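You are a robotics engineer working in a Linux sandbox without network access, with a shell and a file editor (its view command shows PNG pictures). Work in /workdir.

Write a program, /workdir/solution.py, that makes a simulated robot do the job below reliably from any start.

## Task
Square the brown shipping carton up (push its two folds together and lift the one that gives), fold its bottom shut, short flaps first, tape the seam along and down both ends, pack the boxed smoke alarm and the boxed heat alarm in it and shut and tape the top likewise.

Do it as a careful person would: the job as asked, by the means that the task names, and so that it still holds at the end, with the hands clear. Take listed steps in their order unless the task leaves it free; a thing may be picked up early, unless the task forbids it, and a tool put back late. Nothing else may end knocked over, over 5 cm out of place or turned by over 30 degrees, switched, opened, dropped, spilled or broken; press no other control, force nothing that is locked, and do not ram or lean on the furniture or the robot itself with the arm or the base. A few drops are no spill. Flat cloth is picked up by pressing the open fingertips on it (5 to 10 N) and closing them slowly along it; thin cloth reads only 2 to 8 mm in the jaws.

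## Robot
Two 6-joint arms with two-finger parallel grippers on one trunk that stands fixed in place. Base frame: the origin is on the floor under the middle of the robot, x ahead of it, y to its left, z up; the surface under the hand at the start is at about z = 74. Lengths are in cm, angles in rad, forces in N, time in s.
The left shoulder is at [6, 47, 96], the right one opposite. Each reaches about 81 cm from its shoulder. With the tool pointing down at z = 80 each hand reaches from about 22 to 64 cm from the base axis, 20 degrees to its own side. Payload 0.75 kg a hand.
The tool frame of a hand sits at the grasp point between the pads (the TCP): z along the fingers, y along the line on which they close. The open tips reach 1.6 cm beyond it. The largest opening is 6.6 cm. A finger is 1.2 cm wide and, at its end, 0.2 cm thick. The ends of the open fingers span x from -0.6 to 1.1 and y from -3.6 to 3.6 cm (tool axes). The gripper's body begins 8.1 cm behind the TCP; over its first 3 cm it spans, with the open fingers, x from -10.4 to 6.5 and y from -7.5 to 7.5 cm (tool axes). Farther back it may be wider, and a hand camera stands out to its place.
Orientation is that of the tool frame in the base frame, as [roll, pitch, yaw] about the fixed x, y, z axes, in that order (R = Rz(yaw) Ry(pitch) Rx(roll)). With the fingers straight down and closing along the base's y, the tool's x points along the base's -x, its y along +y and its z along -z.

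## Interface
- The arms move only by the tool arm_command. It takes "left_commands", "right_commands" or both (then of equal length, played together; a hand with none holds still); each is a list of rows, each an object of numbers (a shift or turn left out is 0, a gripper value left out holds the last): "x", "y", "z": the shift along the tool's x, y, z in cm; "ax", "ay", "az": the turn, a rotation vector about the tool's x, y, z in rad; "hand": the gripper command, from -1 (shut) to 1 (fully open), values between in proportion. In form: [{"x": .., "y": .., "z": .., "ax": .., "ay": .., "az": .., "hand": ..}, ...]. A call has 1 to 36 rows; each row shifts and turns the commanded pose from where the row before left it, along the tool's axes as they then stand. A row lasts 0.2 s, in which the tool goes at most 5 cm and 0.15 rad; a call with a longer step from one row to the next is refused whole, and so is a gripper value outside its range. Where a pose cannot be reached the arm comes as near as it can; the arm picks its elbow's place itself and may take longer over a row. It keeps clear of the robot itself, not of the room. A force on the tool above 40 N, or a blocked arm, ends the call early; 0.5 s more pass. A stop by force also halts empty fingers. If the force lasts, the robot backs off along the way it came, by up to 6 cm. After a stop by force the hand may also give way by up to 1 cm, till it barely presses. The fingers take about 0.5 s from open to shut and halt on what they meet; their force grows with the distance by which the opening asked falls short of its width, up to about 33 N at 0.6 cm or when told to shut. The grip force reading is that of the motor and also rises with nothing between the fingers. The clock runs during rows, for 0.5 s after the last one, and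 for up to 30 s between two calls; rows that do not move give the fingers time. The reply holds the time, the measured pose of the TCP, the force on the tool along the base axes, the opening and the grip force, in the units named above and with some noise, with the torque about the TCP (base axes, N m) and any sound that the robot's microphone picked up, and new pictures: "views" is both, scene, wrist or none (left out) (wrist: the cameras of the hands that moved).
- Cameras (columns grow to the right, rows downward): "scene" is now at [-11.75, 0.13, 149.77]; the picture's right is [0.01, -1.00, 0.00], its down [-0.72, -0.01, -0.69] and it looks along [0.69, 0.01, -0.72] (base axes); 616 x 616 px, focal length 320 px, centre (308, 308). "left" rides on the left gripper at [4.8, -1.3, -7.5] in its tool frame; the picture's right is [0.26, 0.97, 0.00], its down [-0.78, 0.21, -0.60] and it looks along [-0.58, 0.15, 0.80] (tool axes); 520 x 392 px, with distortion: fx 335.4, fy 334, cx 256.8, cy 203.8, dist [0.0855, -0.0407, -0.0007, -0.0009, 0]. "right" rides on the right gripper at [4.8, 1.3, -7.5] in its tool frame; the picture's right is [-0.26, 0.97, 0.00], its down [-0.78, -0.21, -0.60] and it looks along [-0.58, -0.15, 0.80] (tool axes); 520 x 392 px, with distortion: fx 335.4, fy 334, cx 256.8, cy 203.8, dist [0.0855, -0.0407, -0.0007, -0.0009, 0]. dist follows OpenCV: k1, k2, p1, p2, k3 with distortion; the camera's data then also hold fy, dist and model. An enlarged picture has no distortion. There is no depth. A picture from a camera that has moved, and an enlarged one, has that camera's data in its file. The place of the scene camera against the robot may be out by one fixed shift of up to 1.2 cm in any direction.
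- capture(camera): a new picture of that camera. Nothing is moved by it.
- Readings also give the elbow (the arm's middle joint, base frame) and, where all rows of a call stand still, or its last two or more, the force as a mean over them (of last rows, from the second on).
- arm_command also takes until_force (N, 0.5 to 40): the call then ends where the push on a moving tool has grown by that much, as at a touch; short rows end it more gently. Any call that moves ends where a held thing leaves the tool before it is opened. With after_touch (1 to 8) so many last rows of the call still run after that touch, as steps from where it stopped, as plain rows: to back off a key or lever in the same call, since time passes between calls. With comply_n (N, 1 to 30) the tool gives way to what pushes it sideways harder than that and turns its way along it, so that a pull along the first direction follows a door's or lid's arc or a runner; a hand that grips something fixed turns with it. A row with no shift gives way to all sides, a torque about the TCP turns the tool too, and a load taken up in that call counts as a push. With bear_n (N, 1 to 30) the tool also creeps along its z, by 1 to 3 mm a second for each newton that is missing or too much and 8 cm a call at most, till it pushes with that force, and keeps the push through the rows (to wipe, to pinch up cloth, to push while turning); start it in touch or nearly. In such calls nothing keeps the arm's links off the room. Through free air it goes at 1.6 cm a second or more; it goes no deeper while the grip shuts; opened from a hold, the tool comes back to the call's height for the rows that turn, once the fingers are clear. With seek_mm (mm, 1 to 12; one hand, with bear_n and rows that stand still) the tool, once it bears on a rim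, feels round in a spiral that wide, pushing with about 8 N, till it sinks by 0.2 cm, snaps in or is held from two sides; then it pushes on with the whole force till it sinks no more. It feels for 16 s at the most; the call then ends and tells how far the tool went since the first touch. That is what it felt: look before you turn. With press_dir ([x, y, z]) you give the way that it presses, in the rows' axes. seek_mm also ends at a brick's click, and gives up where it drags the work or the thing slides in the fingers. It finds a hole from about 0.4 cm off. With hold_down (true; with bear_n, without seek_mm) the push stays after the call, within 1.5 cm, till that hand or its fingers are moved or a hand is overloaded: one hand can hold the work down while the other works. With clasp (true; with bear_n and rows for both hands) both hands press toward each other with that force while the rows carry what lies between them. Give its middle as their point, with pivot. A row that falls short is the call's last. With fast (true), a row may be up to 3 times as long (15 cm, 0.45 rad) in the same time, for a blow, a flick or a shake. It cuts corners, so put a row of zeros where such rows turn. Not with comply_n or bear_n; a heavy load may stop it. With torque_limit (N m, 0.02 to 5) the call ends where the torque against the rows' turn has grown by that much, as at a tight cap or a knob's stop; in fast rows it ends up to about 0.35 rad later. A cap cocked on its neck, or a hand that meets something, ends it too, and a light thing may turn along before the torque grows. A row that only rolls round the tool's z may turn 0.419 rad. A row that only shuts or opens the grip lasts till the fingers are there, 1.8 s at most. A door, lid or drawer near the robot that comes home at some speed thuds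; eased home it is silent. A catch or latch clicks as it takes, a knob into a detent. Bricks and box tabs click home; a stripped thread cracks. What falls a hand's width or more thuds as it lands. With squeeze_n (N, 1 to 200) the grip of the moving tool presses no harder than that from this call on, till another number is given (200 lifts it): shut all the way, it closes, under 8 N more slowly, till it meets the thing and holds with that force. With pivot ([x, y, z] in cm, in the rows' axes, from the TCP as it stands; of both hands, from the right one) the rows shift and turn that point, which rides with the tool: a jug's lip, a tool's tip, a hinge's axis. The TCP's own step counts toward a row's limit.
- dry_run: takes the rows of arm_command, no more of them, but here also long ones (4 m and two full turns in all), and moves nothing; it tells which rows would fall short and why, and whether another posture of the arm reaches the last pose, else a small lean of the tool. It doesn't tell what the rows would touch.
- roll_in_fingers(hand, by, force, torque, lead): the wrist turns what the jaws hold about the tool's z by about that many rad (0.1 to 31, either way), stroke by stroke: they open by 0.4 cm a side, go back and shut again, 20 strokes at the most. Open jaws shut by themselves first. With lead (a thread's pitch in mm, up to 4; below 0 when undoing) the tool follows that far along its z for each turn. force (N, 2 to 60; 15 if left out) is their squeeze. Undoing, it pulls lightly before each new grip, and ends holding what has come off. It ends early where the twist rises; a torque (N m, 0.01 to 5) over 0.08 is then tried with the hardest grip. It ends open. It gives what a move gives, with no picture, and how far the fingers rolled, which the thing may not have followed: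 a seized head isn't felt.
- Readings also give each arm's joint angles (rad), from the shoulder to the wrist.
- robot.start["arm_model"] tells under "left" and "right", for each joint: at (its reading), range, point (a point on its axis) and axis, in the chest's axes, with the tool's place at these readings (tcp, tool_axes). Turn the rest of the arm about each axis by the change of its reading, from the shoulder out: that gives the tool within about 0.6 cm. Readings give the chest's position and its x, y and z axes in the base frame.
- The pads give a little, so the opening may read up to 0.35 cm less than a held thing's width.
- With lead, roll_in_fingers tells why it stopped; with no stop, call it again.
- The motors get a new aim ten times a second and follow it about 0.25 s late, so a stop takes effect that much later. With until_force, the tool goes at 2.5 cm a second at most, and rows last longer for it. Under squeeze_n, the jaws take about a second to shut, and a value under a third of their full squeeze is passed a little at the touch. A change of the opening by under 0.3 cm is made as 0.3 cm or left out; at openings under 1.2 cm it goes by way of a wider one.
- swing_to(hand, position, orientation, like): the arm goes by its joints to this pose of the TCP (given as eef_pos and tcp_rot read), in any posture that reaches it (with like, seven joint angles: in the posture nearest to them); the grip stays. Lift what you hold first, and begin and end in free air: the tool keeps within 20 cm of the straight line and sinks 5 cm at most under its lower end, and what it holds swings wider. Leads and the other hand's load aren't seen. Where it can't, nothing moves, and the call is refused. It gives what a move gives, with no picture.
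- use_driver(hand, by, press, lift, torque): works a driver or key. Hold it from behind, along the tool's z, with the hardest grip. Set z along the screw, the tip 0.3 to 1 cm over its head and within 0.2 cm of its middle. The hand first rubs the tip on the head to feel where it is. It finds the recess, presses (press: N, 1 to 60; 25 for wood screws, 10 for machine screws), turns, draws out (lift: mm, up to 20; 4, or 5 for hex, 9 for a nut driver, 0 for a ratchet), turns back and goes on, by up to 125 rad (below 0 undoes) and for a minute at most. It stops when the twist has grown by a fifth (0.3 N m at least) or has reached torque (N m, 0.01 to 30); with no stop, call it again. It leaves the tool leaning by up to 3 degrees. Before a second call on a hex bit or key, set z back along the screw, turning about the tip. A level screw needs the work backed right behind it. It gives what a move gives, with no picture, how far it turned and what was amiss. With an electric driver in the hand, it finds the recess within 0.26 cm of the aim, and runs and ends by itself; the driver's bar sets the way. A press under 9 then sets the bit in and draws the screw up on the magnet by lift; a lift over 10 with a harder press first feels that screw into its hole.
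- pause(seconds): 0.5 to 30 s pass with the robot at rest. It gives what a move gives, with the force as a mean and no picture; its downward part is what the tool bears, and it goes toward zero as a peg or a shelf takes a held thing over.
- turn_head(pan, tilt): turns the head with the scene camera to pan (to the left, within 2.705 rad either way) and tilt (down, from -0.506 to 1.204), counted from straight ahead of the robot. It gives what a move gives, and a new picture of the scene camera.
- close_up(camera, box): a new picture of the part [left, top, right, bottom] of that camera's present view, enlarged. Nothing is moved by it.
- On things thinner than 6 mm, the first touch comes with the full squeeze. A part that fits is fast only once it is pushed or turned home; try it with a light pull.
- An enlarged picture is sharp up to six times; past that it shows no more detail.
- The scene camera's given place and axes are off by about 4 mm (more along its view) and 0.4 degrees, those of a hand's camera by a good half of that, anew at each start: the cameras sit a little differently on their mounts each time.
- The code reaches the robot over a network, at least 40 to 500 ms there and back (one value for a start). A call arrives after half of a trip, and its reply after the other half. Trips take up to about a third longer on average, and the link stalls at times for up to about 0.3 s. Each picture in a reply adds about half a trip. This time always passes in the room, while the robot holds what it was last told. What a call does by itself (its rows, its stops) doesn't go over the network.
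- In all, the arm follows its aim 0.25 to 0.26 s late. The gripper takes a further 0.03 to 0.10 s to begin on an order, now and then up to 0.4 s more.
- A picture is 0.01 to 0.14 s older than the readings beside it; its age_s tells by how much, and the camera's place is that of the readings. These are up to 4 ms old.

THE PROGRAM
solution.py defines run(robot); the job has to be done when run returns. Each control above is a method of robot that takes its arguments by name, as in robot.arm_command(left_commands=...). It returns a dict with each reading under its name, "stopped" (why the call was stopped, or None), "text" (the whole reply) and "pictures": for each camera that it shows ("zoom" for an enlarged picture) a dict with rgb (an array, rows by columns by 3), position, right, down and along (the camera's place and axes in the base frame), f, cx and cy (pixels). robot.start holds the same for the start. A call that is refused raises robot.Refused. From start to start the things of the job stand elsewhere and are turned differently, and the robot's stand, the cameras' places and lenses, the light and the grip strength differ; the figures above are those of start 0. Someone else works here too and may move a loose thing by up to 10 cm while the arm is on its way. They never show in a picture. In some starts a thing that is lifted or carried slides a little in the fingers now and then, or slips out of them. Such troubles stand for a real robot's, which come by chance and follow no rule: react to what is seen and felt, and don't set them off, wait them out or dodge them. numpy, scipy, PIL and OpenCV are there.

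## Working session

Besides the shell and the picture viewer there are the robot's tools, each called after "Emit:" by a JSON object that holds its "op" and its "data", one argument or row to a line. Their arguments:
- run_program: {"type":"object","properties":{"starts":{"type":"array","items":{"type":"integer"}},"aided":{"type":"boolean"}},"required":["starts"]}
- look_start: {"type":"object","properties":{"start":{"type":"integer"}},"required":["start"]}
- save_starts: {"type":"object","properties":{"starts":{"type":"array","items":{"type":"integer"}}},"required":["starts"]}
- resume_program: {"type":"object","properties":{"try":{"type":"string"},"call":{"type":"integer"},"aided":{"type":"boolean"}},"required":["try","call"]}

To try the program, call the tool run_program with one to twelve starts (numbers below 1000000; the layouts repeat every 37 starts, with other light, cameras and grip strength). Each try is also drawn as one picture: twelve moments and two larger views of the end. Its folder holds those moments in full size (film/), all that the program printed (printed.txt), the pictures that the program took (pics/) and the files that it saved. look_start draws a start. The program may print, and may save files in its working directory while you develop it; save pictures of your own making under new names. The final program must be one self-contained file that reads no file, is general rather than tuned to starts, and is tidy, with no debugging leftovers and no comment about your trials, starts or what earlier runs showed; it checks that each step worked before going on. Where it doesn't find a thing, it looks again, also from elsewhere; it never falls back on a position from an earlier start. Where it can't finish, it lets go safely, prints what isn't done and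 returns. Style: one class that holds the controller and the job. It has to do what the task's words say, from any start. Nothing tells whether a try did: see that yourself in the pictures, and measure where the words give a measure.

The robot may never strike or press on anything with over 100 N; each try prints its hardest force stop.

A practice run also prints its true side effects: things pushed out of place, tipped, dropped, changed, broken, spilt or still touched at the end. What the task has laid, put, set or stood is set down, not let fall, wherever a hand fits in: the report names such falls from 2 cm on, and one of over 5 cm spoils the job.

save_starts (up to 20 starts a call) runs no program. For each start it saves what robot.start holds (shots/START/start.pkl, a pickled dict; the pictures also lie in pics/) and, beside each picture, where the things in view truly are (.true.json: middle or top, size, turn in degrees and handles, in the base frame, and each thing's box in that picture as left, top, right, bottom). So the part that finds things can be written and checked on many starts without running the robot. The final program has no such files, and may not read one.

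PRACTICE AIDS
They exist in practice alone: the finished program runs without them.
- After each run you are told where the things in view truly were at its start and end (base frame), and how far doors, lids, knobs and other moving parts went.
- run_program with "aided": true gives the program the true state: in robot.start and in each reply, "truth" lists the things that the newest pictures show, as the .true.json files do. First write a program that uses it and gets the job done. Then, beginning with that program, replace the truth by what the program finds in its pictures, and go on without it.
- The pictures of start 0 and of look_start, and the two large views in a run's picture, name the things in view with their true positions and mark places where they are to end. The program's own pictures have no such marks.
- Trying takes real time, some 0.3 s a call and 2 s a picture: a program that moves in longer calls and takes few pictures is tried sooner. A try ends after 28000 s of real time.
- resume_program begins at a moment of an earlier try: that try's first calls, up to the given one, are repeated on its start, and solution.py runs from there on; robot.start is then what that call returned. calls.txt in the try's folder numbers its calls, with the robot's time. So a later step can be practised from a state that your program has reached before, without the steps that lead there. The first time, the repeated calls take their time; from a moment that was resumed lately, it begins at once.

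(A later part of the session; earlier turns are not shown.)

View /workdir/m.png

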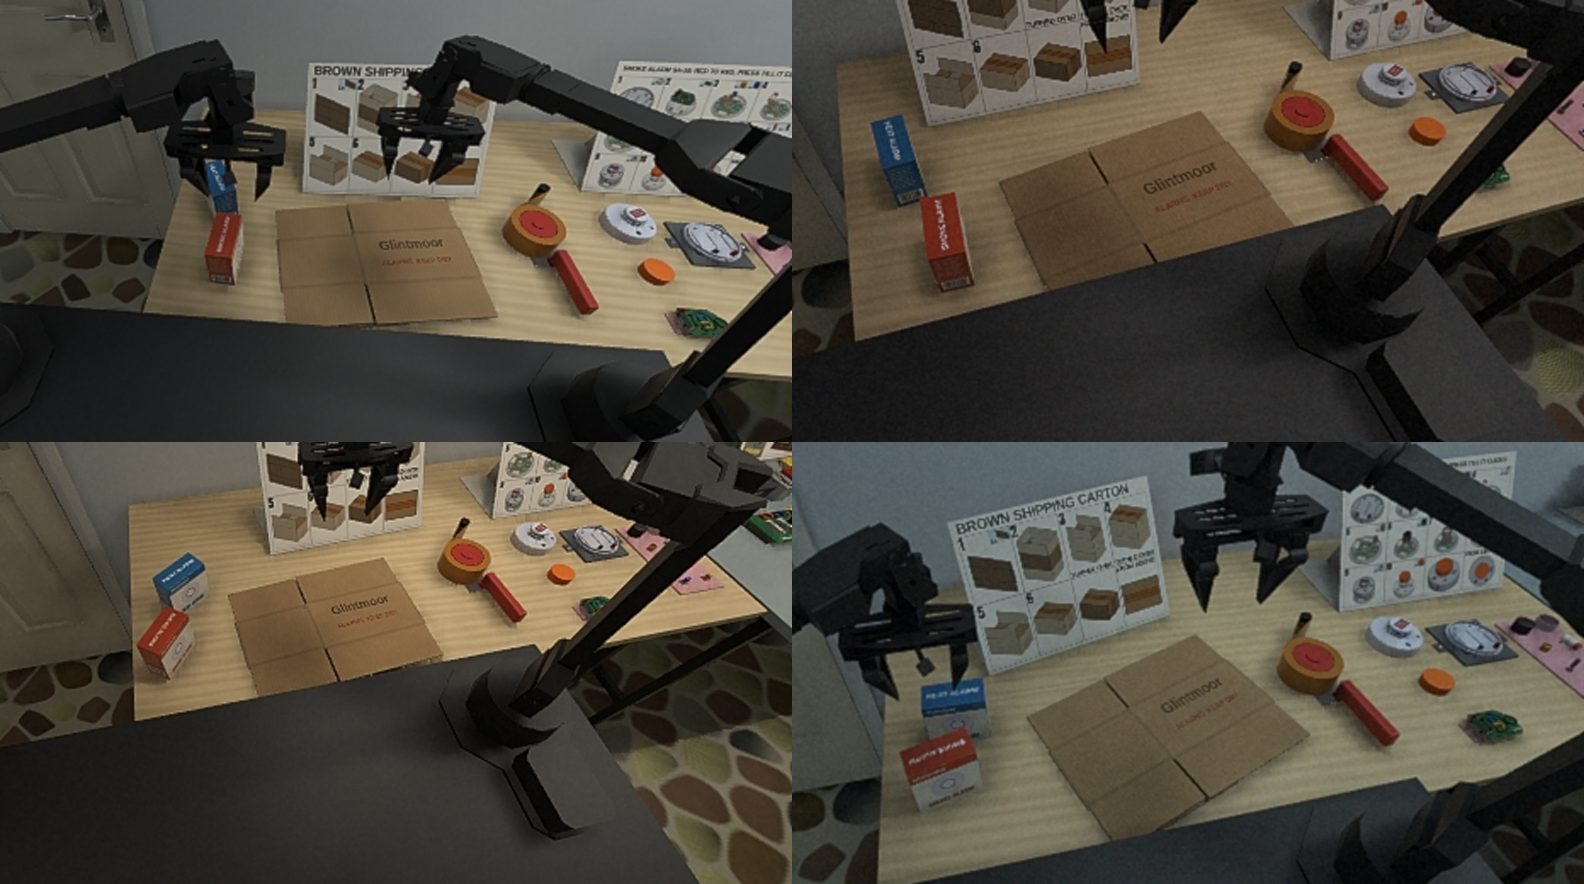

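```bash
cd /workdir && ls && cat lib.py
```

```text
cart.py
e1.py
e10.py
e11.py
e12.py
e13.py
e14.py
e15.py
e16.py
e17.py
e18.py
e19.py
e2.py
e20.py
e21.py
e22.py
e23.py
e3.py
e4.py
e5.py
e6.py
e7.py
e8.py
e9.py
e9b.py
fitk.py
geo.py
grid.py
hv.py
lib.py
m.png
m2.png
maps.py
mk.sh
mont.py
pics
runs
shots
solution.py
start0
t1.py
t2.py
t3.py
t4.py
t5.py
tab.py
import numpy as np, cv2, json
from scipy.spatial.transform import Rotation as Rot
np.set_printoptions(precision=2,suppress=True,linewidth=160)
def unit(v):
    v=np.asarray(v,float); return v/np.linalg.norm(v)
def rv(v): return Rot.from_rotvec(np.asarray(v,float)).as_matrix()
def Rz(a): return rv([0,0,np.radians(a)])
def Ry(a): return rv([0,np.radians(a),0])
def Rx(a): return rv([np.radians(a),0,0])
def logR(R): return Rot.from_matrix(R).as_rotvec()
DOWN=np.diag([-1.,1,-1])
def frame(z,y):
    z=unit(z); y=np.asarray(y,float); y=unit(y-z*(y@z)); return np.column_stack([np.cross(y,z),y,z])
class Bot:
    def __init__(s,robot):
        s.r=robot; s.last=robot.start; s.n=0
        s.cmd={h:s.pose(h) for h in('left','right')}
    def pose(s,h):
        return np.array(s.last[h+'_eef_pos'],float),Rot.from_euler('xyz',s.last[h+'_tcp_rot']).as_matrix()
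    def rows(s,h,way,n=None,speed=3.0,turn=0.12):
        p,R=s.cmd[h]; out=[]; poses=[]
        for w in way:
            q=p if w[0] is None else np.asarray(w[0],float); Q=R if w[1] is None else w[1]
            a=logR(R.T@Q)
            k=n or max(1,int(np.ceil(max(np.linalg.norm(q-p)/speed,np.linalg.norm(a)/turn))))
            p0,R0=p,R
            for i in range(1,k+1):
                pn=p0+(q-p0)*i/k; Rn=R0@rv(a*i/k)
                d=R.T@(pn-p); t=logR(R.T@Rn)
                row=dict(x=d[0],y=d[1],z=d[2],ax=t[0],ay=t[1],az=t[2])
                row={k_:float(v) for k_,v in row.items()}
                if len(w)>2 and w[2] is not None: row['hand']=float(w[2])
                out.append(row); p,R=pn,Rn; poses.append((p,R))
        return out,poses
    def go(s,left=None,right=None,n=None,speed=3.0,turn=0.12,**kw):
        ways={h:w for h,w in(('left',left),('right',right)) if w is not None}
        ways={h:(w if isinstance(w,list) else [w]) for h,w in ways.items()}
        if n is None and len(ways)==2 and all(len(w)==1 for w in ways.values()):
            n=max(len(s.rows(h,w,None,speed,turn)[0]) for h,w in ways.items())
        rs={h:s.rows(h,w,n,speed,turn) for h,w in ways.items()}
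        N=max(len(r[0]) for r in rs.values())
        for h,(r,ps) in rs.items():
            while len(r)<N: r.append({'x':0.0}); ps.append(ps[-1])
        for i in range(0,N,36):
            s.last=s.r.arm_command(**{h+'_commands':r[0][i:i+36] for h,r in rs.items()},**kw)
            for l in s.last['text'].split('\n'):
                if not l.startswith(('hardest','stops so','stopped','time','left_','right_','chest','head','left joints','right joints','truth')): print('  TEXT',l[:300])
            if s.last['stopped'] or 'out of reach' in s.last['text']:
                print('  STOP',str(s.last['stopped'])[:90])
                for h in (s.cmd if s.last['stopped'] else rs): s.cmd[h]=s.pose(h)
                return s.last
            for h in rs: s.cmd[h]=rs[h][1][min(N,i+36)-1]
        return s.last
    def grip(s,h,v,**kw):
        return s.go(**{h:[(None,None,v)]},**kw)
    def swing(s,h,p,R,**kw):
        s.last=s.r.swing_to(hand=h,position=[float(x) for x in p],orientation=[float(x) for x in Rot.from_matrix(R).as_euler('xyz')],**kw)
        s.cmd[h]=(np.array(p,float),R)
    def show(s,tag='',hands=('left','right')):
        for h in hands:
            p,R=s.pose(h); q,Q=s.cmd[h]
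            print(f"{tag} t={s.last['time']:.0f} {h[0]} p={p} err={p-q} rot={np.degrees(logR(R@Q.T)).round(1)} F={np.array(s.last[h+'_force'])} w={s.last[h+'_gripper_width']}")
    def pic(s,name,cam='scene',box=None):
        r=s.r.capture(camera=cam) if box is None else s.r.close_up(camera=cam,box=[int(b) for b in box])
        p=r['pictures'][cam if box is None else 'zoom']
        cv2.imwrite(name+'.png',p['rgb'][:,:,::-1])
        json.dump({k:(v.tolist() if hasattr(v,'tolist') else v) for k,v in p.items() if k!='rgb'}|{'truth':r.get('truth'),'read':{k:v for k,v in s.last.items() if k.startswith(('left','right'))}},open(name+'.json','w'))
        s.truth={t['name'].replace('brown shipping carton ',''):t for t in (r.get('truth') or [])}
        return p
    def look(s,name,c,half=25):
        cam=s.r.capture(camera='scene')['pictures']['scene'] if not hasattr(s,'cam') else s.cam
        s.cam=cam
        d=np.asarray(c,float)-cam['position']; z=d@cam['along']
        u=cam['cx']+cam['f']*(d@cam['right'])/z; v=cam['cy']+cam['f']*(d@cam['down'])/z; k=half*cam['f']/z
        u=np.clip(u,k,616-k); v=np.clip(v,k,616-k)
        return s.pic(name,'scene',[u-k,v-k,u+k,v+k])
    def head(s,pan,tilt):
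        s.last=s.r.turn_head(pan=pan,tilt=tilt); s.cam=s.last['pictures']['scene']
    def ang(s,tag=''):
        T=s.truth
        c=T.get('brown shipping carton',{})
        print(tag,'carton',c.get('centre'),c.get('yaw'),c.get('tilt'),{k.replace(' flap','').replace('bottom','B').replace('top','T'):t['now'] for k,t in T.items() if 'now' in t})
SH={'left':np.array([6.,47,96]),'right':np.array([6.,-47,96])}
SG={'left':np.array([-1,1,1,-1,1,-1.]),'right':np.ones(6)}
LO=np.array([-3.054,-1.815,0.035,-3.054,-1.832,-3.054]); HI=np.array([3.054,1.221,3.106,3.054,2.199,3.054])
def fk(h,q):
    a=np.asarray(q)*SG[h]; e=np.eye(3)
    R0=rv(e[2]*a[0]); R1=R0@rv(e[1]*a[1]); el=SH[h]+R1@[5.96,0,30]
    R2=R1@rv(e[1]*a[2]); w=el+R2@[0,0,30]; R3=R2@rv(e[2]*a[3]); R4=R3@rv(e[1]*a[4]); R5=R4@rv(e[2]*a[5])
    p=w+R5@[0,0,19.98]
    ax=np.array([e[2],R0[:,1],R0[:,1],R2[:,2],R3[:,1],R5[:,2]])*SG[h][:,None]
    pts=np.array([SH[h],SH[h],el,w,w,w])
    J=np.vstack([np.cross(ax,p-pts).T/100,ax.T])
    return p,R5,J,el,w
def ik(h,p,R,flip=False):
    w=np.asarray(p)-R[:,2]*19.98-SH[h]; r=np.hypot(w[0],w[1]); d=np.linalg.norm(w); L=np.hypot(5.96,30); o=np.arctan2(5.96,30)
    c=(d*d-L*L-900)/(60*L)
    if abs(c)>1: return None
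    e=np.arccos(c); q0=np.arctan2(w[1],w[0]); q1=np.arctan2(r,w[2])-np.arctan2(30*np.sin(e),L+30*np.cos(e))-o; q2=e+o
    M=(rv([0,0,q0])@rv([0,q1+q2,0])).T@R
    s=-1 if flip else 1
    q4=s*np.arccos(np.clip(M[2,2],-1,1)); q3=np.arctan2(s*M[1,2],s*M[0,2]); q5=np.arctan2(s*M[2,1],-s*M[2,0])
    return np.array([q0,q1,q2,q3,q4,q5])*SG[h]
def joints(last,h): return np.delete(np.array(last[h+'_joint angles']),2)
def settle(b,tol=0.12,tries=3,gain=0.8,**goal):
    for i in range(tries):
        e={h:np.asarray(g,float)-b.pose(h)[0] for h,g in goal.items()}
        w={h:(b.cmd[h][0]+gain*d,None) for h,d in e.items() if np.linalg.norm(d)>tol}
        if not w: break
        b.go(**w,n=1)
KJ=np.array([74,270,280,74,160,11.])
def load(h,p,R,F,T=(0,0,0)):
    q=ik(h,p,R); J=fk(h,q)[2]
    return fk(h,q+J.T@np.r_[F,T]/KJ)[:2]
CAMP={'left':np.array([4.8,-1.3,-7.5]),'right':np.array([4.8,1.3,-7.5])}
def camR(h):
    s=1 if h=='left' else -1
    u,_,v=np.linalg.svd(np.column_stack([[0.26*s,0.97,0],[-0.78,0.21*s,-0.6],[-0.58,0.15*s,0.8]])); return u@v
def aim(h,c,t,down=(0,0,-1)):
    a=unit(np.asarray(t,float)-c); d=np.asarray(down,float); d=unit(d-a*(d@a))
    R=np.column_stack([np.cross(d,a),d,a])@camR(h).T
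    return np.asarray(c,float)-R@CAMP[h],R
def jroute(b,**goal):
    """joint-interpolated way to poses"""
    qs={h:(joints(b.last,h),ik(h,g[0],g[1])) for h,g in goal.items()}
    for h,(a,q) in qs.items():
        assert q is not None and np.all(q*SG[h]>LO) and np.all(q*SG[h]<HI),(h,q)
    n=max(int(np.ceil(np.abs(q-a).max()/0.07)) for a,q in qs.values())+1
    while True:
        w={h:[fk(h,a+(q-a)*i/n)[:2]+tuple(goal[h][2:]) for i in range(1,n+1)] for h,(a,q) in qs.items()}
        ok=all(np.linalg.norm(x[0]-y[0])<4.5 and np.linalg.norm(logR(x[1].T@y[1]))<0.14 for h,l in w.items() for x,y in zip([b.cmd[h]]+l,l))
        if ok: break
        n+=3
    return b.go(**w,n=1)
def tube(b):
    T=b.truth; g=lambda n:np.array(T[n]['centre']) if n in T else None
    return g('left wall'),g('right wall'),g('brown shipping carton'),g('back wall')

def margin(h,path,flip):
    m=9; prev=None
    for w in path:
        q=ik(h,w[0],w[1],flip)
        if q is None: return -9
        a=q*SG[h]; m=min(m,(a-LO).min(),(HI-a).min())
        if prev is not None and np.abs(q-prev).max()>3: return -5
        prev=q
    return m
def enter(b,h,path):
    ms=[margin(h,path,f) for f in(False,True)]; f=ms[1]>ms[0]; print('enter',h,np.array(ms))
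    q=ik(h,path[0][0],path[0][1],f)
    b.swing(h,path[0][0],path[0][1],like=[float(x) for x in np.insert(q,2,0)])
    if len(path[0])>2: b.grip(h,path[0][2])
def both(b,ws,**kw):
    return b.go(**{h:[x[h] for x in ws] for h in ws[0]},**kw)
```

```bash
cd /workdir && cat cart.py && cat e8.py && cat e9.py
```

```text
SIDE={'left':1,'right':-1}
def top(c,K,h,pos,t=48,rho=0,w=6.6,y=0,F=None,at=None,up=1):
    s=SIDE[h]; R=K@Ry(rho)@Rx(-s*t)@Rz(s*90*up)@DOWN
    a=np.array([-0.4*up,0,1.6]) if at is None else np.array(at,float)
    p=c+K@np.array(pos,float)-R@[a[0],-s*up*y*(w/2+a[1]),a[2]]
    if F is not None: p,R=load(h,p,R,K@np.array(F,float))
    return p,R,w/3.3-1
S={}
def rep(b,k,upd=False,c=(36,-8,95),half=24):
    b.look('g%s'%k,c,half); T=b.truth; g=lambda n,k='now':T.get(n,{}).get(k)
    print(k,g('brown shipping carton','centre'),g('brown shipping carton','yaw'),g('left wall'),'B',[g(n+' bottom flap') for n in('left','right','front','back')],'T',[g(n+' top flap') for n in('front','back')],[n for n in T if 'tape' in n and 'gun' not in n],b.last.get('sound') or '')
    if upd:
        i=T['inside']; S['c']=np.array(i['top'])+[0,0,.45]; S['K']=Rz(i['yaw']+90); print('  frame',S['c'],np.degrees(logR(S['K'])[2]).round(1))
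P=lambda h,pos,*a,**k:top(S['c'],S['K'],h,pos,*a,**k)
gp=np.array([-4.2,-1.69,-0.2]); TR=Ry(-50)@DOWN@Rz(180); ROL=np.array([14.3,-5.15,0.1])
def GUN(s,z,phi,F=(0,0),x=0):
    K=S['K']; G=K@Rx(-phi)@np.column_stack([[0,0,-1],[0,-1,0],[-1,0,0]]); rol=S['c']+K@[x,s,z]
    p=rol+G@(gp-ROL); F=K@[0,F[0],F[1]]
    return load('right',p,G@TR,F+[0,0,4],np.cross(rol-p,F)/100)
def roller(b):
    p,R=b.pose('right'); return S['K'].T@(p+R@TR.T@(ROL-gp)-S['c'])
def grep(b,k,c=(42,-11,97),half=20):
    rep(b,k,c=c,half=half); p,R=b.pose('right'); t=b.truth.get('red tape gun',{}); K=S['K']
    print('   rol',roller(b),'F',K.T@b.last['right_force'],'gunerr',K.T@(np.array(t.get('centre',[0,0,0]))-(p-R@TR.T@gp)),t.get('yaw'),t.get('tilt'),[k for k in t if k not in('name','centre','size','yaw','tilt','box','foot_top_z')])
OFF=np.zeros(3)
def roll(b,s,z,phi,F=(0,0),x=0,speed=.7,gain=.7):
    t=np.array([x,s,z]); u=t+OFF
    b.go(right=GUN(u[1],u[2],phi,F,u[0]),speed=speed,turn=.06)
    e=t-roller(b); f=np.r_[0,F]
    if f.any(): f=unit(f); e-=f*(f@e)
    OFF[:]+=gain*e
def side(pos,F=None,az=10,t=40):
    K=S['K']; R=K@Rz(az)@Ry(t)@Rz(180)@DOWN; p=S['c']+K@np.array(pos,float)-R@[0.4,0,1.6]
    if F is not None: p,R=load('left',p,R,K@np.array(F,float))
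    return p,R,-1
def press(b,s,z,phi,F,x=0,speed=1.,gain=.6,k=''):
    """the coordinate along F follows the measured one"""
    t=np.array([x,s,z],float); f=unit(np.r_[0,F]); u=t+OFF; u+=f*(f@(roller(b)-u))
    b.go(right=GUN(u[1],u[2],phi,F,u[0]),speed=speed,turn=.07)
    e=t-roller(b); e-=f*(f@e); OFF[:]+=gain*e; OFF[:]-=f*(f@OFF)
    print(k,(s,z,phi),roller(b),OFF)
def run(robot):
    b=Bot(robot)
    c0=np.array([42.2,-13.6,74]); M=Rz(-95+90); O=c0+12*M[:,1]
    def W(u,z,x=0): return O+M@[x,-u,z]
    def loc(p): q=M.T@(p-O); return np.array([q[0],-q[1],q[2]])
    b.swing('left',[36,25,105],DOWN)
    C=np.array([-0.6,0,1.6])
    def Lp(u,z,F=(0,0,0),t=27): R=M@Rx(-t)@Rz(-90)@DOWN; return load('left',W(u,z)-R@C,R,M@np.array(F,float))+(-1,)
    def Rp(u,z,F=(0,0,0),t=27): R=M@Rx(t)@Rz(90)@DOWN; return load('right',W(u,z)-R@C,R,M@np.array(F,float))+(-1,)
    def tip(h):
        p,R=b.pose(h); return loc(p+R@C)
    def rep(k):
        b.look('g%s'%k,W(15,8),28); T=b.truth; c=T.get('brown shipping carton',{})
        print(k,tip('left'),tip('right'),b.last['right_force'],[T[n]['now'] for n in('left wall','right wall') if n in T][:1],c.get('centre'),c.get('tilt'))
    b.go(left=Lp(-.5,16),right=Rp(42,16))
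    b.go(left=Lp(-.5,2),right=Rp(42,2))
    b.go(left=Lp(-.5,.5,(0,0,-6)),n=3)
    ul=tip('left')[1]
    b.go(right=Rp(42,.75),speed=0.6)
    b.go(right=(b.cmd['right'][0]+2*M[:,1],None),speed=0.7); rep('00')
    b.go(left=Lp(ul,.5,(0,-8,-6)),right=Rp(39.3,.9,(0,18,0)),n=5); rep('01')
    b.go(right=Rp(39.3,3.2,(0,18,0)),n=6); rep('02')
    uc=tip('left')[1]+24
    for k,th in enumerate((20,35,50)):
        t=np.radians(th); r=17 if th<30 else 16
        b.go(left=Lp(ul,.5,(0,0,-5),27),right=Rp(uc+r*np.cos(t),r*np.sin(t)+.3,(0,8 if th<30 else 0,0),min(45,20+th*0.7)),speed=1); rep('1%d'%k)
    uc=tip('left')[1]+24
    b.go(right=[Rp(uc+17.5*np.cos(t),17.5*np.sin(t),t=45) for t in np.radians([40,25,10])]+[Rp(uc+22,6,t=45),Rp(uc+24,14,t=45)],speed=1.5); rep('20')
    th0=b.truth['left wall']['now']
    w=2.8
    def S(th,press=0.,back=0.):
        t=np.radians(th); tl=np.radians(min(45,90-th/2))
        A=np.array([uc,.35])+17*np.array([np.cos(t),np.sin(t)])
        z=np.array([-np.sin(tl),-np.cos(tl)]); y=np.array([-np.cos(tl),np.sin(tl)]); n=np.array([np.sin(t),-np.cos(t)])
        r1=([0,1],A[1]+.35-y[1]*w/2)
        r2=(y,y@(A+.35*n)+w/2) if np.degrees(tl)<90-th else (n,n@A+.35+n@y*w/2)
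        m=np.linalg.solve([r1[0],r2[0]],[r1[1],r2[1]])-z*(1.6+back)-press*np.array([np.cos(t),np.sin(t)])
        R=M@Rx(np.degrees(tl))@DOWN
        return W(m[0],m[1]),R,w/3.3-1
    b.go(right=S(th0,0,7)); b.go(right=S(th0,0,0),speed=1); rep('21')
    b.go(right=[S(th,0.0) for th in np.linspace(th0,65,8)[1:]],speed=1.5); rep('22')
    b.go(left=Lp(ul,.5,(0,0,-4),44)); rep('23')
    b.go(right=[S(th,0.2) for th in (75,85,92)],speed=1.5); rep('24')
    b.go(left=Lp(ul-3,2,t=44)); b.go(left=Lp(ul-8,25,t=44)); b.go(left=([30,40,108],None));rep('25')
    for k,(a0,a1) in enumerate(((92,105),(105,120),(120,145))):
        b.go(right=[S(th,.3) for th in np.linspace(a0,a1,4)[1:]],speed=1.5); rep('3%d'%k)
    robot.pause(seconds=5)
    for k,(a0,a1) in enumerate(((145,120),(120,100),(100,80))):
        b.go(right=[S(th,.0) for th in np.linspace(a0,a1,4)[1:]],speed=1.5); rep('4%d'%k)
    b.go(right=S(70,0,10)); rep('50')
    robot.pause(seconds=20); rep('51')
def run(robot):
    b=Bot(robot)
    def rep(k,c=(38,-8,86),half=28):
        b.look('g%s'%k,c,half); T=b.truth; g=lambda n,k:T.get(n,{}).get(k)
        print(k,g('brown shipping carton','centre'),g('brown shipping carton','tilt'),g('left wall','now'),b.pose('left')[0],b.pose('right')[0],b.last['left_force'],b.last['right_force'])
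    c=np.array([40.9,-17.1,83.4]); K=Rz(-3)
    def hands(c,K,rot,gap,F=0,g=15):
        out={}
        for h,s in(('left',1),('right',-1)):
            R=K@Ry(rot-90)@Rx(-s*(90-g))@Rz(s*90)@DOWN
            n=K[:,1]*s
            out[h]=load(h,c+n*(12.35+gap)-R@[0.6,0,1.6],R,-n*F)+(1,)
        return out
    b.go(right=(b.cmd['right'][0]+[0,-3,8],None))
    ws=[hands(c+[0,0,18],K,0,4),hands(c,K,0,0)]+[hands(np.array([38,-8,94]),K,r,0) for r in(0,30,60,90)]
    for h in('left','right'): enter(b,h,[w[h] for w in ws])
    b.go(**hands(c,K,0,1.5),speed=2); b.go(**hands(c,K,0,0),speed=1); rep('0')
    b.go(**hands(c,K,0,0,12),n=4); rep('1')
    c1=np.array([38,-8,94.])
    b.go(**hands(c+[0,0,3],K,0,0,12),speed=1.5); rep('2')
    b.go(**hands(c+[0,0,11],K,0,0,12),speed=1.5); b.go(**hands(c1,np.eye(3),0,0,12),speed=1.5); rep('3')
    both(b,[hands(c1,np.eye(3),r,0,12) for r in np.linspace(0,90,19)[1:]],n=1); rep('4')
    c2=np.array([38,-8,74+14.8])
    b.go(**hands(c2,np.eye(3),90,0,12),speed=1); rep('5')
    b.go(**hands(c2,np.eye(3),90,0,0),n=3); b.go(**hands(c2,np.eye(3),90,3,0),speed=1); rep('6')
    print(tube(b)); b.ang()
```

```bash
cd /workdir && cat e16.py && cat e18.py && cat e21.py && cat geo.py maps.py grid.py mk.sh
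```

```text
SIDE={'left':1,'right':-1}
def top(c,K,h,pos,t=48,rho=0,w=6.6,y=0,F=None,at=None):
    s=SIDE[h]; R=K@Ry(rho)@Rx(-s*t)@Rz(s*90)@DOWN
    a=np.array([-0.4,0,1.6]) if at is None else np.array(at,float)
    p=c+K@np.array(pos,float)-R@[a[0],-s*y*(w/2+a[1]),a[2]]
    if F is not None: p,R=load(h,p,R,np.array(F,float))
    return p,R,w/3.3-1
def run(robot):
    b=Bot(robot); S={}
    def rep(k,upd=False,c=(36,-8,95),half=24):
        b.look('g%s'%k,c,half); T=b.truth; g=lambda n,k='now':T.get(n,{}).get(k)
        print(k,g('brown shipping carton','centre'),g('brown shipping carton','yaw'),g('left wall'),'B',[g(n+' bottom flap') for n in('left','right','front','back')],'T',[g(n+' top flap') for n in('front','back')])
        if upd:
            l,r,f,k=tube(b); S['c']=np.r_[(l+r)[:2]/2,94.85]; S['K']=Rz(np.degrees(np.arctan2(*(l-r)[1::-1]))-90)
    P=lambda h,pos,*a,**k:top(S['c'],S['K'],h,pos,*a,**k)
    X=3.3
    def W(s,z,lam):
        R=S['K']@Rx(lam)@DOWN
        return S['c']+S['K']@[X,s,z]-R@[0,-3.4,1.6],R,1
    def arc(al,r,n):
        a=np.radians(al); return 12.17-r*np.sin(a)+n*np.cos(a),r*np.cos(a)+n*np.sin(a)
    def short(al,off=0):
        s,z=arc(min(al,99),4.8+np.interp(al,[0,90],[1.5,0]),0.2+off+0.7*np.cos(np.radians(al))**2); s2,z2=arc(al,6.5,0.3+off)
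        return dict(left=P('left',[X,s,z],np.interp(al,[50,97],[48,55]),w=0),right=W(-s2,z2,np.interp(al,[0,105],[42,20])))
    def lon(h,f,be,r,s0,t=48,rho=0,w=0,F=None):
        a=np.radians(be)
        return P(h,[f*(8.67-r*np.sin(a)+.3*np.cos(a)),SIDE[h]*s0,.35+r*np.cos(a)+.3*np.sin(a)],t,rho,w,f,F)
    b.go(**{h:(b.cmd[h][0]+[0,s*3,10],None) for h,s in SIDE.items()}); rep('00',1)
    ws=[short(0,4)]+[short(x) for x in range(0,106,7)]
    for h in SIDE: enter(b,h,[w[h] for w in ws])
    both(b,[short(0,3)]+[short(x) for x in range(0,106,7)],speed=1.5); rep('0',1)
    b.go(right=[W(-4.5,-2,20),W(-3.3,-2.7,20),W(-1.9,-2.7,20)],speed=1); rep('1'); b.pic('h1','right')
    b.go(left=[P('left',[X,11,3],55,0,0),P('left',[X,16,8],50,0,0),P('left',[-11,16,11],40,-25,0),lon('left',-1,-15,7.4,4,40,-25)]); rep('2',1)
    b.go(left=[lon('left',-1,be,7.4,4,40,-25) for be in range(0,36,7)],speed=1.5); rep('3')
    b.go(left=[lon('left',-1,be,7.4,4,40,-25) for be in range(42,64,7)],speed=1.5); rep('4')
    b.go(right=[W(-3,0,20),W(-7,9,20)],speed=1.5); rep('5')
    b.go(left=[lon('left',-1,be,7.4,4,40,-25) for be in (70,77,84,91)]+[lon('left',-1,91,7.4,4,40,-25,F=(0,0,-10))],speed=1.5); rep('6',1)
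    ws=[P('right',[6,-12,14],45,15,0),lon('right',1,-25,12,0,45,15),lon('right',1,-25,7.3,0,45,15)]
    enter(b,'right',ws); b.go(right=ws[1:])
    b.go(right=[lon('right',1,be,7.3,0,45,15) for be in range(-14,92,7)],speed=1.5); rep('7')
    print(tube(b))
def run(robot):
    b=Bot(robot); rep(b,'0',1)
    c0,K0=S['c'],S['K']; a0=np.degrees(logR(K0)[2]); c1=np.array([38,-11,c0[2]]); A=55
    hold=lambda c,K,z,F=(0,0):{h:top(c,K,h,[0,s*8.5,z],35,0,6.6,0,(-s*F[0],0,F[1]),up=-1) for h,s in SIDE.items()}
    ws=[hold(c0,K0,10),hold(c0,K0,.8,(0,-4))]+[hold(c0+(c1-c0)*k,Rz(a0+(A-a0)*k),.8,(5,-4)) for k in np.linspace(0,1,16)]
    for h in('right','left'):
        b.go(**{h:(b.pose(h)[0]+[0,SIDE[h]*2,10],None)},speed=1.5)
        enter(b,h,[w[h] for w in ws]); b.go(**{h:ws[1][h]},speed=1.5)
    rep(b,'1'); both(b,ws[3:],speed=1.5); rep(b,'2'); b.show()
    b.go(**hold(c1,Rz(A),.8,(0,-4)),n=2); rep(b,'3',1); b.show()
    b.go(right=(b.pose('right')[0]+[0,-2,8],None)); b.go(left=P('left',[0,8.5,.6],35,F=(0,0,-10),up=-1),n=3); rep(b,'4',1); b.show()
    G=Rz(5); g=np.array([42.4,-53.8,76.9])+G@gp
    b.swing('right',g+[0,0,25],G@TR,like=[float(x) for x in np.insert(ik('right',g+[0,0,25],G@TR),2,0)])
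    b.go(right=(g+[0,0,8],G@TR,0.5),speed=1.5); b.go(right=(g,None),speed=1); settle(b,right=g); b.show('at',['right'])
    b.grip('right',-1); b.look('g5',g+[0,0,5],20)
    b.go(right=(g+[0,0,10],None),speed=1); b.look('g6',g+[0,0,10],20); print(b.truth.get('red tape gun')); b.show('up',['right']); b.go(right=(g+[0,5,32],None))
    path=[GUN(-17,0,-5),GUN(-13.4,-4.5,-5),GUN(-12,1.6,-5),GUN(0,1.6,10),GUN(12,1.6,35),GUN(13.4,-4.5,55)]
    print([margin('right',path,f) for f in(0,1)],[ik('right',*w) for w in path])
    p,R=path[0]; b.go(right=(p+[0,-8,0],R)); b.go(right=(p,R)); grep(b,'7',c=(40,-15,100),half=28); b.pic('h5','right'); print(b.truth.get('red tape gun'),b.cmd)
def run(robot):
    b=Bot(robot)
    S['c']=np.array([38.95,-10.0,94.95]); S['K']=Rz(51.5)
    p,R=GUN(-17,2,0); jroute(b,right=(p+[-3,-12,0],R))
    roll(b,-16,1,-5,speed=1.5)
    for i in range(2): roll(b,-14.5,-5.5,-5,speed=1.5)
    for z in(-5.5,-5.5,-4,-2.5,-1,0,.7): press(b,0,z,-5,(9,0))
    grep(b,'0')
    r=roller(b); press(b,r[1]+.6,r[2]+.6,-5,(6,-6)); r=roller(b); press(b,r[1]+.6,r[2]+.4,-5,(5,-6)); grep(b,'1')
    for s in(-10.5,-9,-7,-5,-3): press(b,s,0,-5,(0,-9))
    grep(b,'2')
    p=b.pose('left')[0]; b.go(left=[(p+[0,0,2],None),(p+[0,4,8],None),(p+[0,12,12],None)],speed=1.5)
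    ws=[side([7,9,9],az=30),side([6,4,3],az=30),side([6,4,.6],(0,0,-12),az=30)]
    enter(b,'left',ws); b.go(left=ws[1:],speed=1.5); rep(b,'3',1)
    for s,ph in((-1,0),(1,5),(3,10),(5,17),(7,25),(9,35),(10.5,45),(11.7,55)): press(b,s,0,ph,(0,-9))
    grep(b,'4',c=(34,-6,97))
    r=roller(b); press(b,r[1]+.8,r[2]-.5,58,(-4,-8)); r=roller(b); press(b,r[1]+.5,r[2]-.8,60,(-7,-4))
    for z in(-1,-2.5,-4,-5.5): press(b,0,z,60,(-9,0))
    grep(b,'5',c=(34,-6,97))
    for ph in(52,44,36,28): press(b,0,-5.5,ph,(-5,0))
    roll(b,17,-5,45); roll(b,19,0,60); roll(b,19,4,65); grep(b,'6',c=(34,-6,97))
import numpy as np,json
np.set_printoptions(precision=2,suppress=True,linewidth=160)
def load(f):
    c=json.load(open(f)); return {k:(np.array(v) if isinstance(v,list) and k!='truth' else v) for k,v in c.items()}
def ray(c,u,v): return c['along']+c['right']*(u-c['cx'])/c['f']+c['down']*(v-c['cy'])/c.get('fy',c['f'])
def onz(c,u,v,z):
    d=ray(c,u,v); return c['position']+d*(z-c['position'][2])/d[2]
def proj(c,p):
    d=np.asarray(p,float)-c['position']; z=d@c['along']; return np.stack([c['cx']+c['f']*(d@c['right'])/z,c['cy']+c['f']*(d@c['down'])/z],-1)
import json,pickle,glob,numpy as np,cv2
from geo import *
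def things(s):
    T={}
    for f in glob.glob(f'shots/{s}/pics/*.true.json'):
        for t in json.load(open(f))['things']: T[t['name'].replace('brown shipping carton ','')]=t
    return T
if __name__=='__main__':
  ims=[]
  K=2.6
  for s in range(37):
    d=pickle.load(open(f'shots/{s}/start.pkl','rb')); c=d['pictures']['scene']
    u,v=np.meshgrid(np.arange(int(120*K)),np.arange(int(76*K)))
    P=np.stack([90-v/K,45-u/K,np.full(u.shape,74.)],-1)
    q=proj(c,P).astype(np.float32)
    im=cv2.remap(c['rgb'][:,:,::-1].copy(),q[...,0],q[...,1],cv2.INTER_LINEAR)
    im=(255*(im/255.)**0.7).astype(np.uint8)
    def px(x,y): return (int((45-y)*K),int((90-x)*K))
    T=things(s)
    for n in('boxed smoke alarm','boxed heat alarm'):
        if n in T:
            t=T[n]; a=np.radians(t['yaw']); e=np.array([np.cos(a),np.sin(a)]); f=np.array([-e[1],e[0]]); sz=t['size']
            cv2.polylines(im,[np.array([px(*(t['centre'][:2]+e*i*sz[0]/2+f*j*sz[1]/2)) for i,j in((1,1),(1,-1),(-1,-1),(-1,1))])],True,(0,255,0),1)
    cv2.drawMarker(im,px(35,0),(0,0,255),cv2.MARKER_CROSS,8)
    cv2.putText(im,str(s),(3,15),0,0.55,(0,255,255),2); ims.append(im)
  while len(ims)%6: ims.append(ims[0]*0)
  cv2.imwrite('m.png',np.vstack([np.hstack(ims[i:i+6]) for i in range(0,len(ims),6)]))
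import sys,cv2,numpy as np,glob,os
# grid.py run cols size names...
run=sorted(glob.glob('runs/*'))[-1] if sys.argv[1]=='-' else glob.glob('runs/'+sys.argv[1]+'*')[0]
cols=int(sys.argv[2]); S=int(sys.argv[3]); ims=[]
for n in sys.argv[4:]:
    for f in sorted(glob.glob(f'{run}/{n}.png')):
        im=cv2.imread(f); k=S/max(im.shape[:2]); im=cv2.resize(im,None,fx=k,fy=k,interpolation=cv2.INTER_AREA)
        im=(255*(im/255.)**0.75).astype(np.uint8)
        cv2.putText(im,os.path.basename(f)[:-4],(5,18),0,0.6,(0,255,255),2); ims.append(im)
H=max(i.shape[0] for i in ims)
ims=[cv2.copyMakeBorder(i,0,H-i.shape[0],0,S-i.shape[1],0) for i in ims]
while len(ims)%cols: ims.append(ims[0]*0)
cv2.imwrite('m.png',np.vstack([np.hstack(ims[i:i+cols]) for i in range(0,len(ims),cols)]))
print(run,len(ims))
#!/bin/bash
cat lib.py "$@" > solution.py
```

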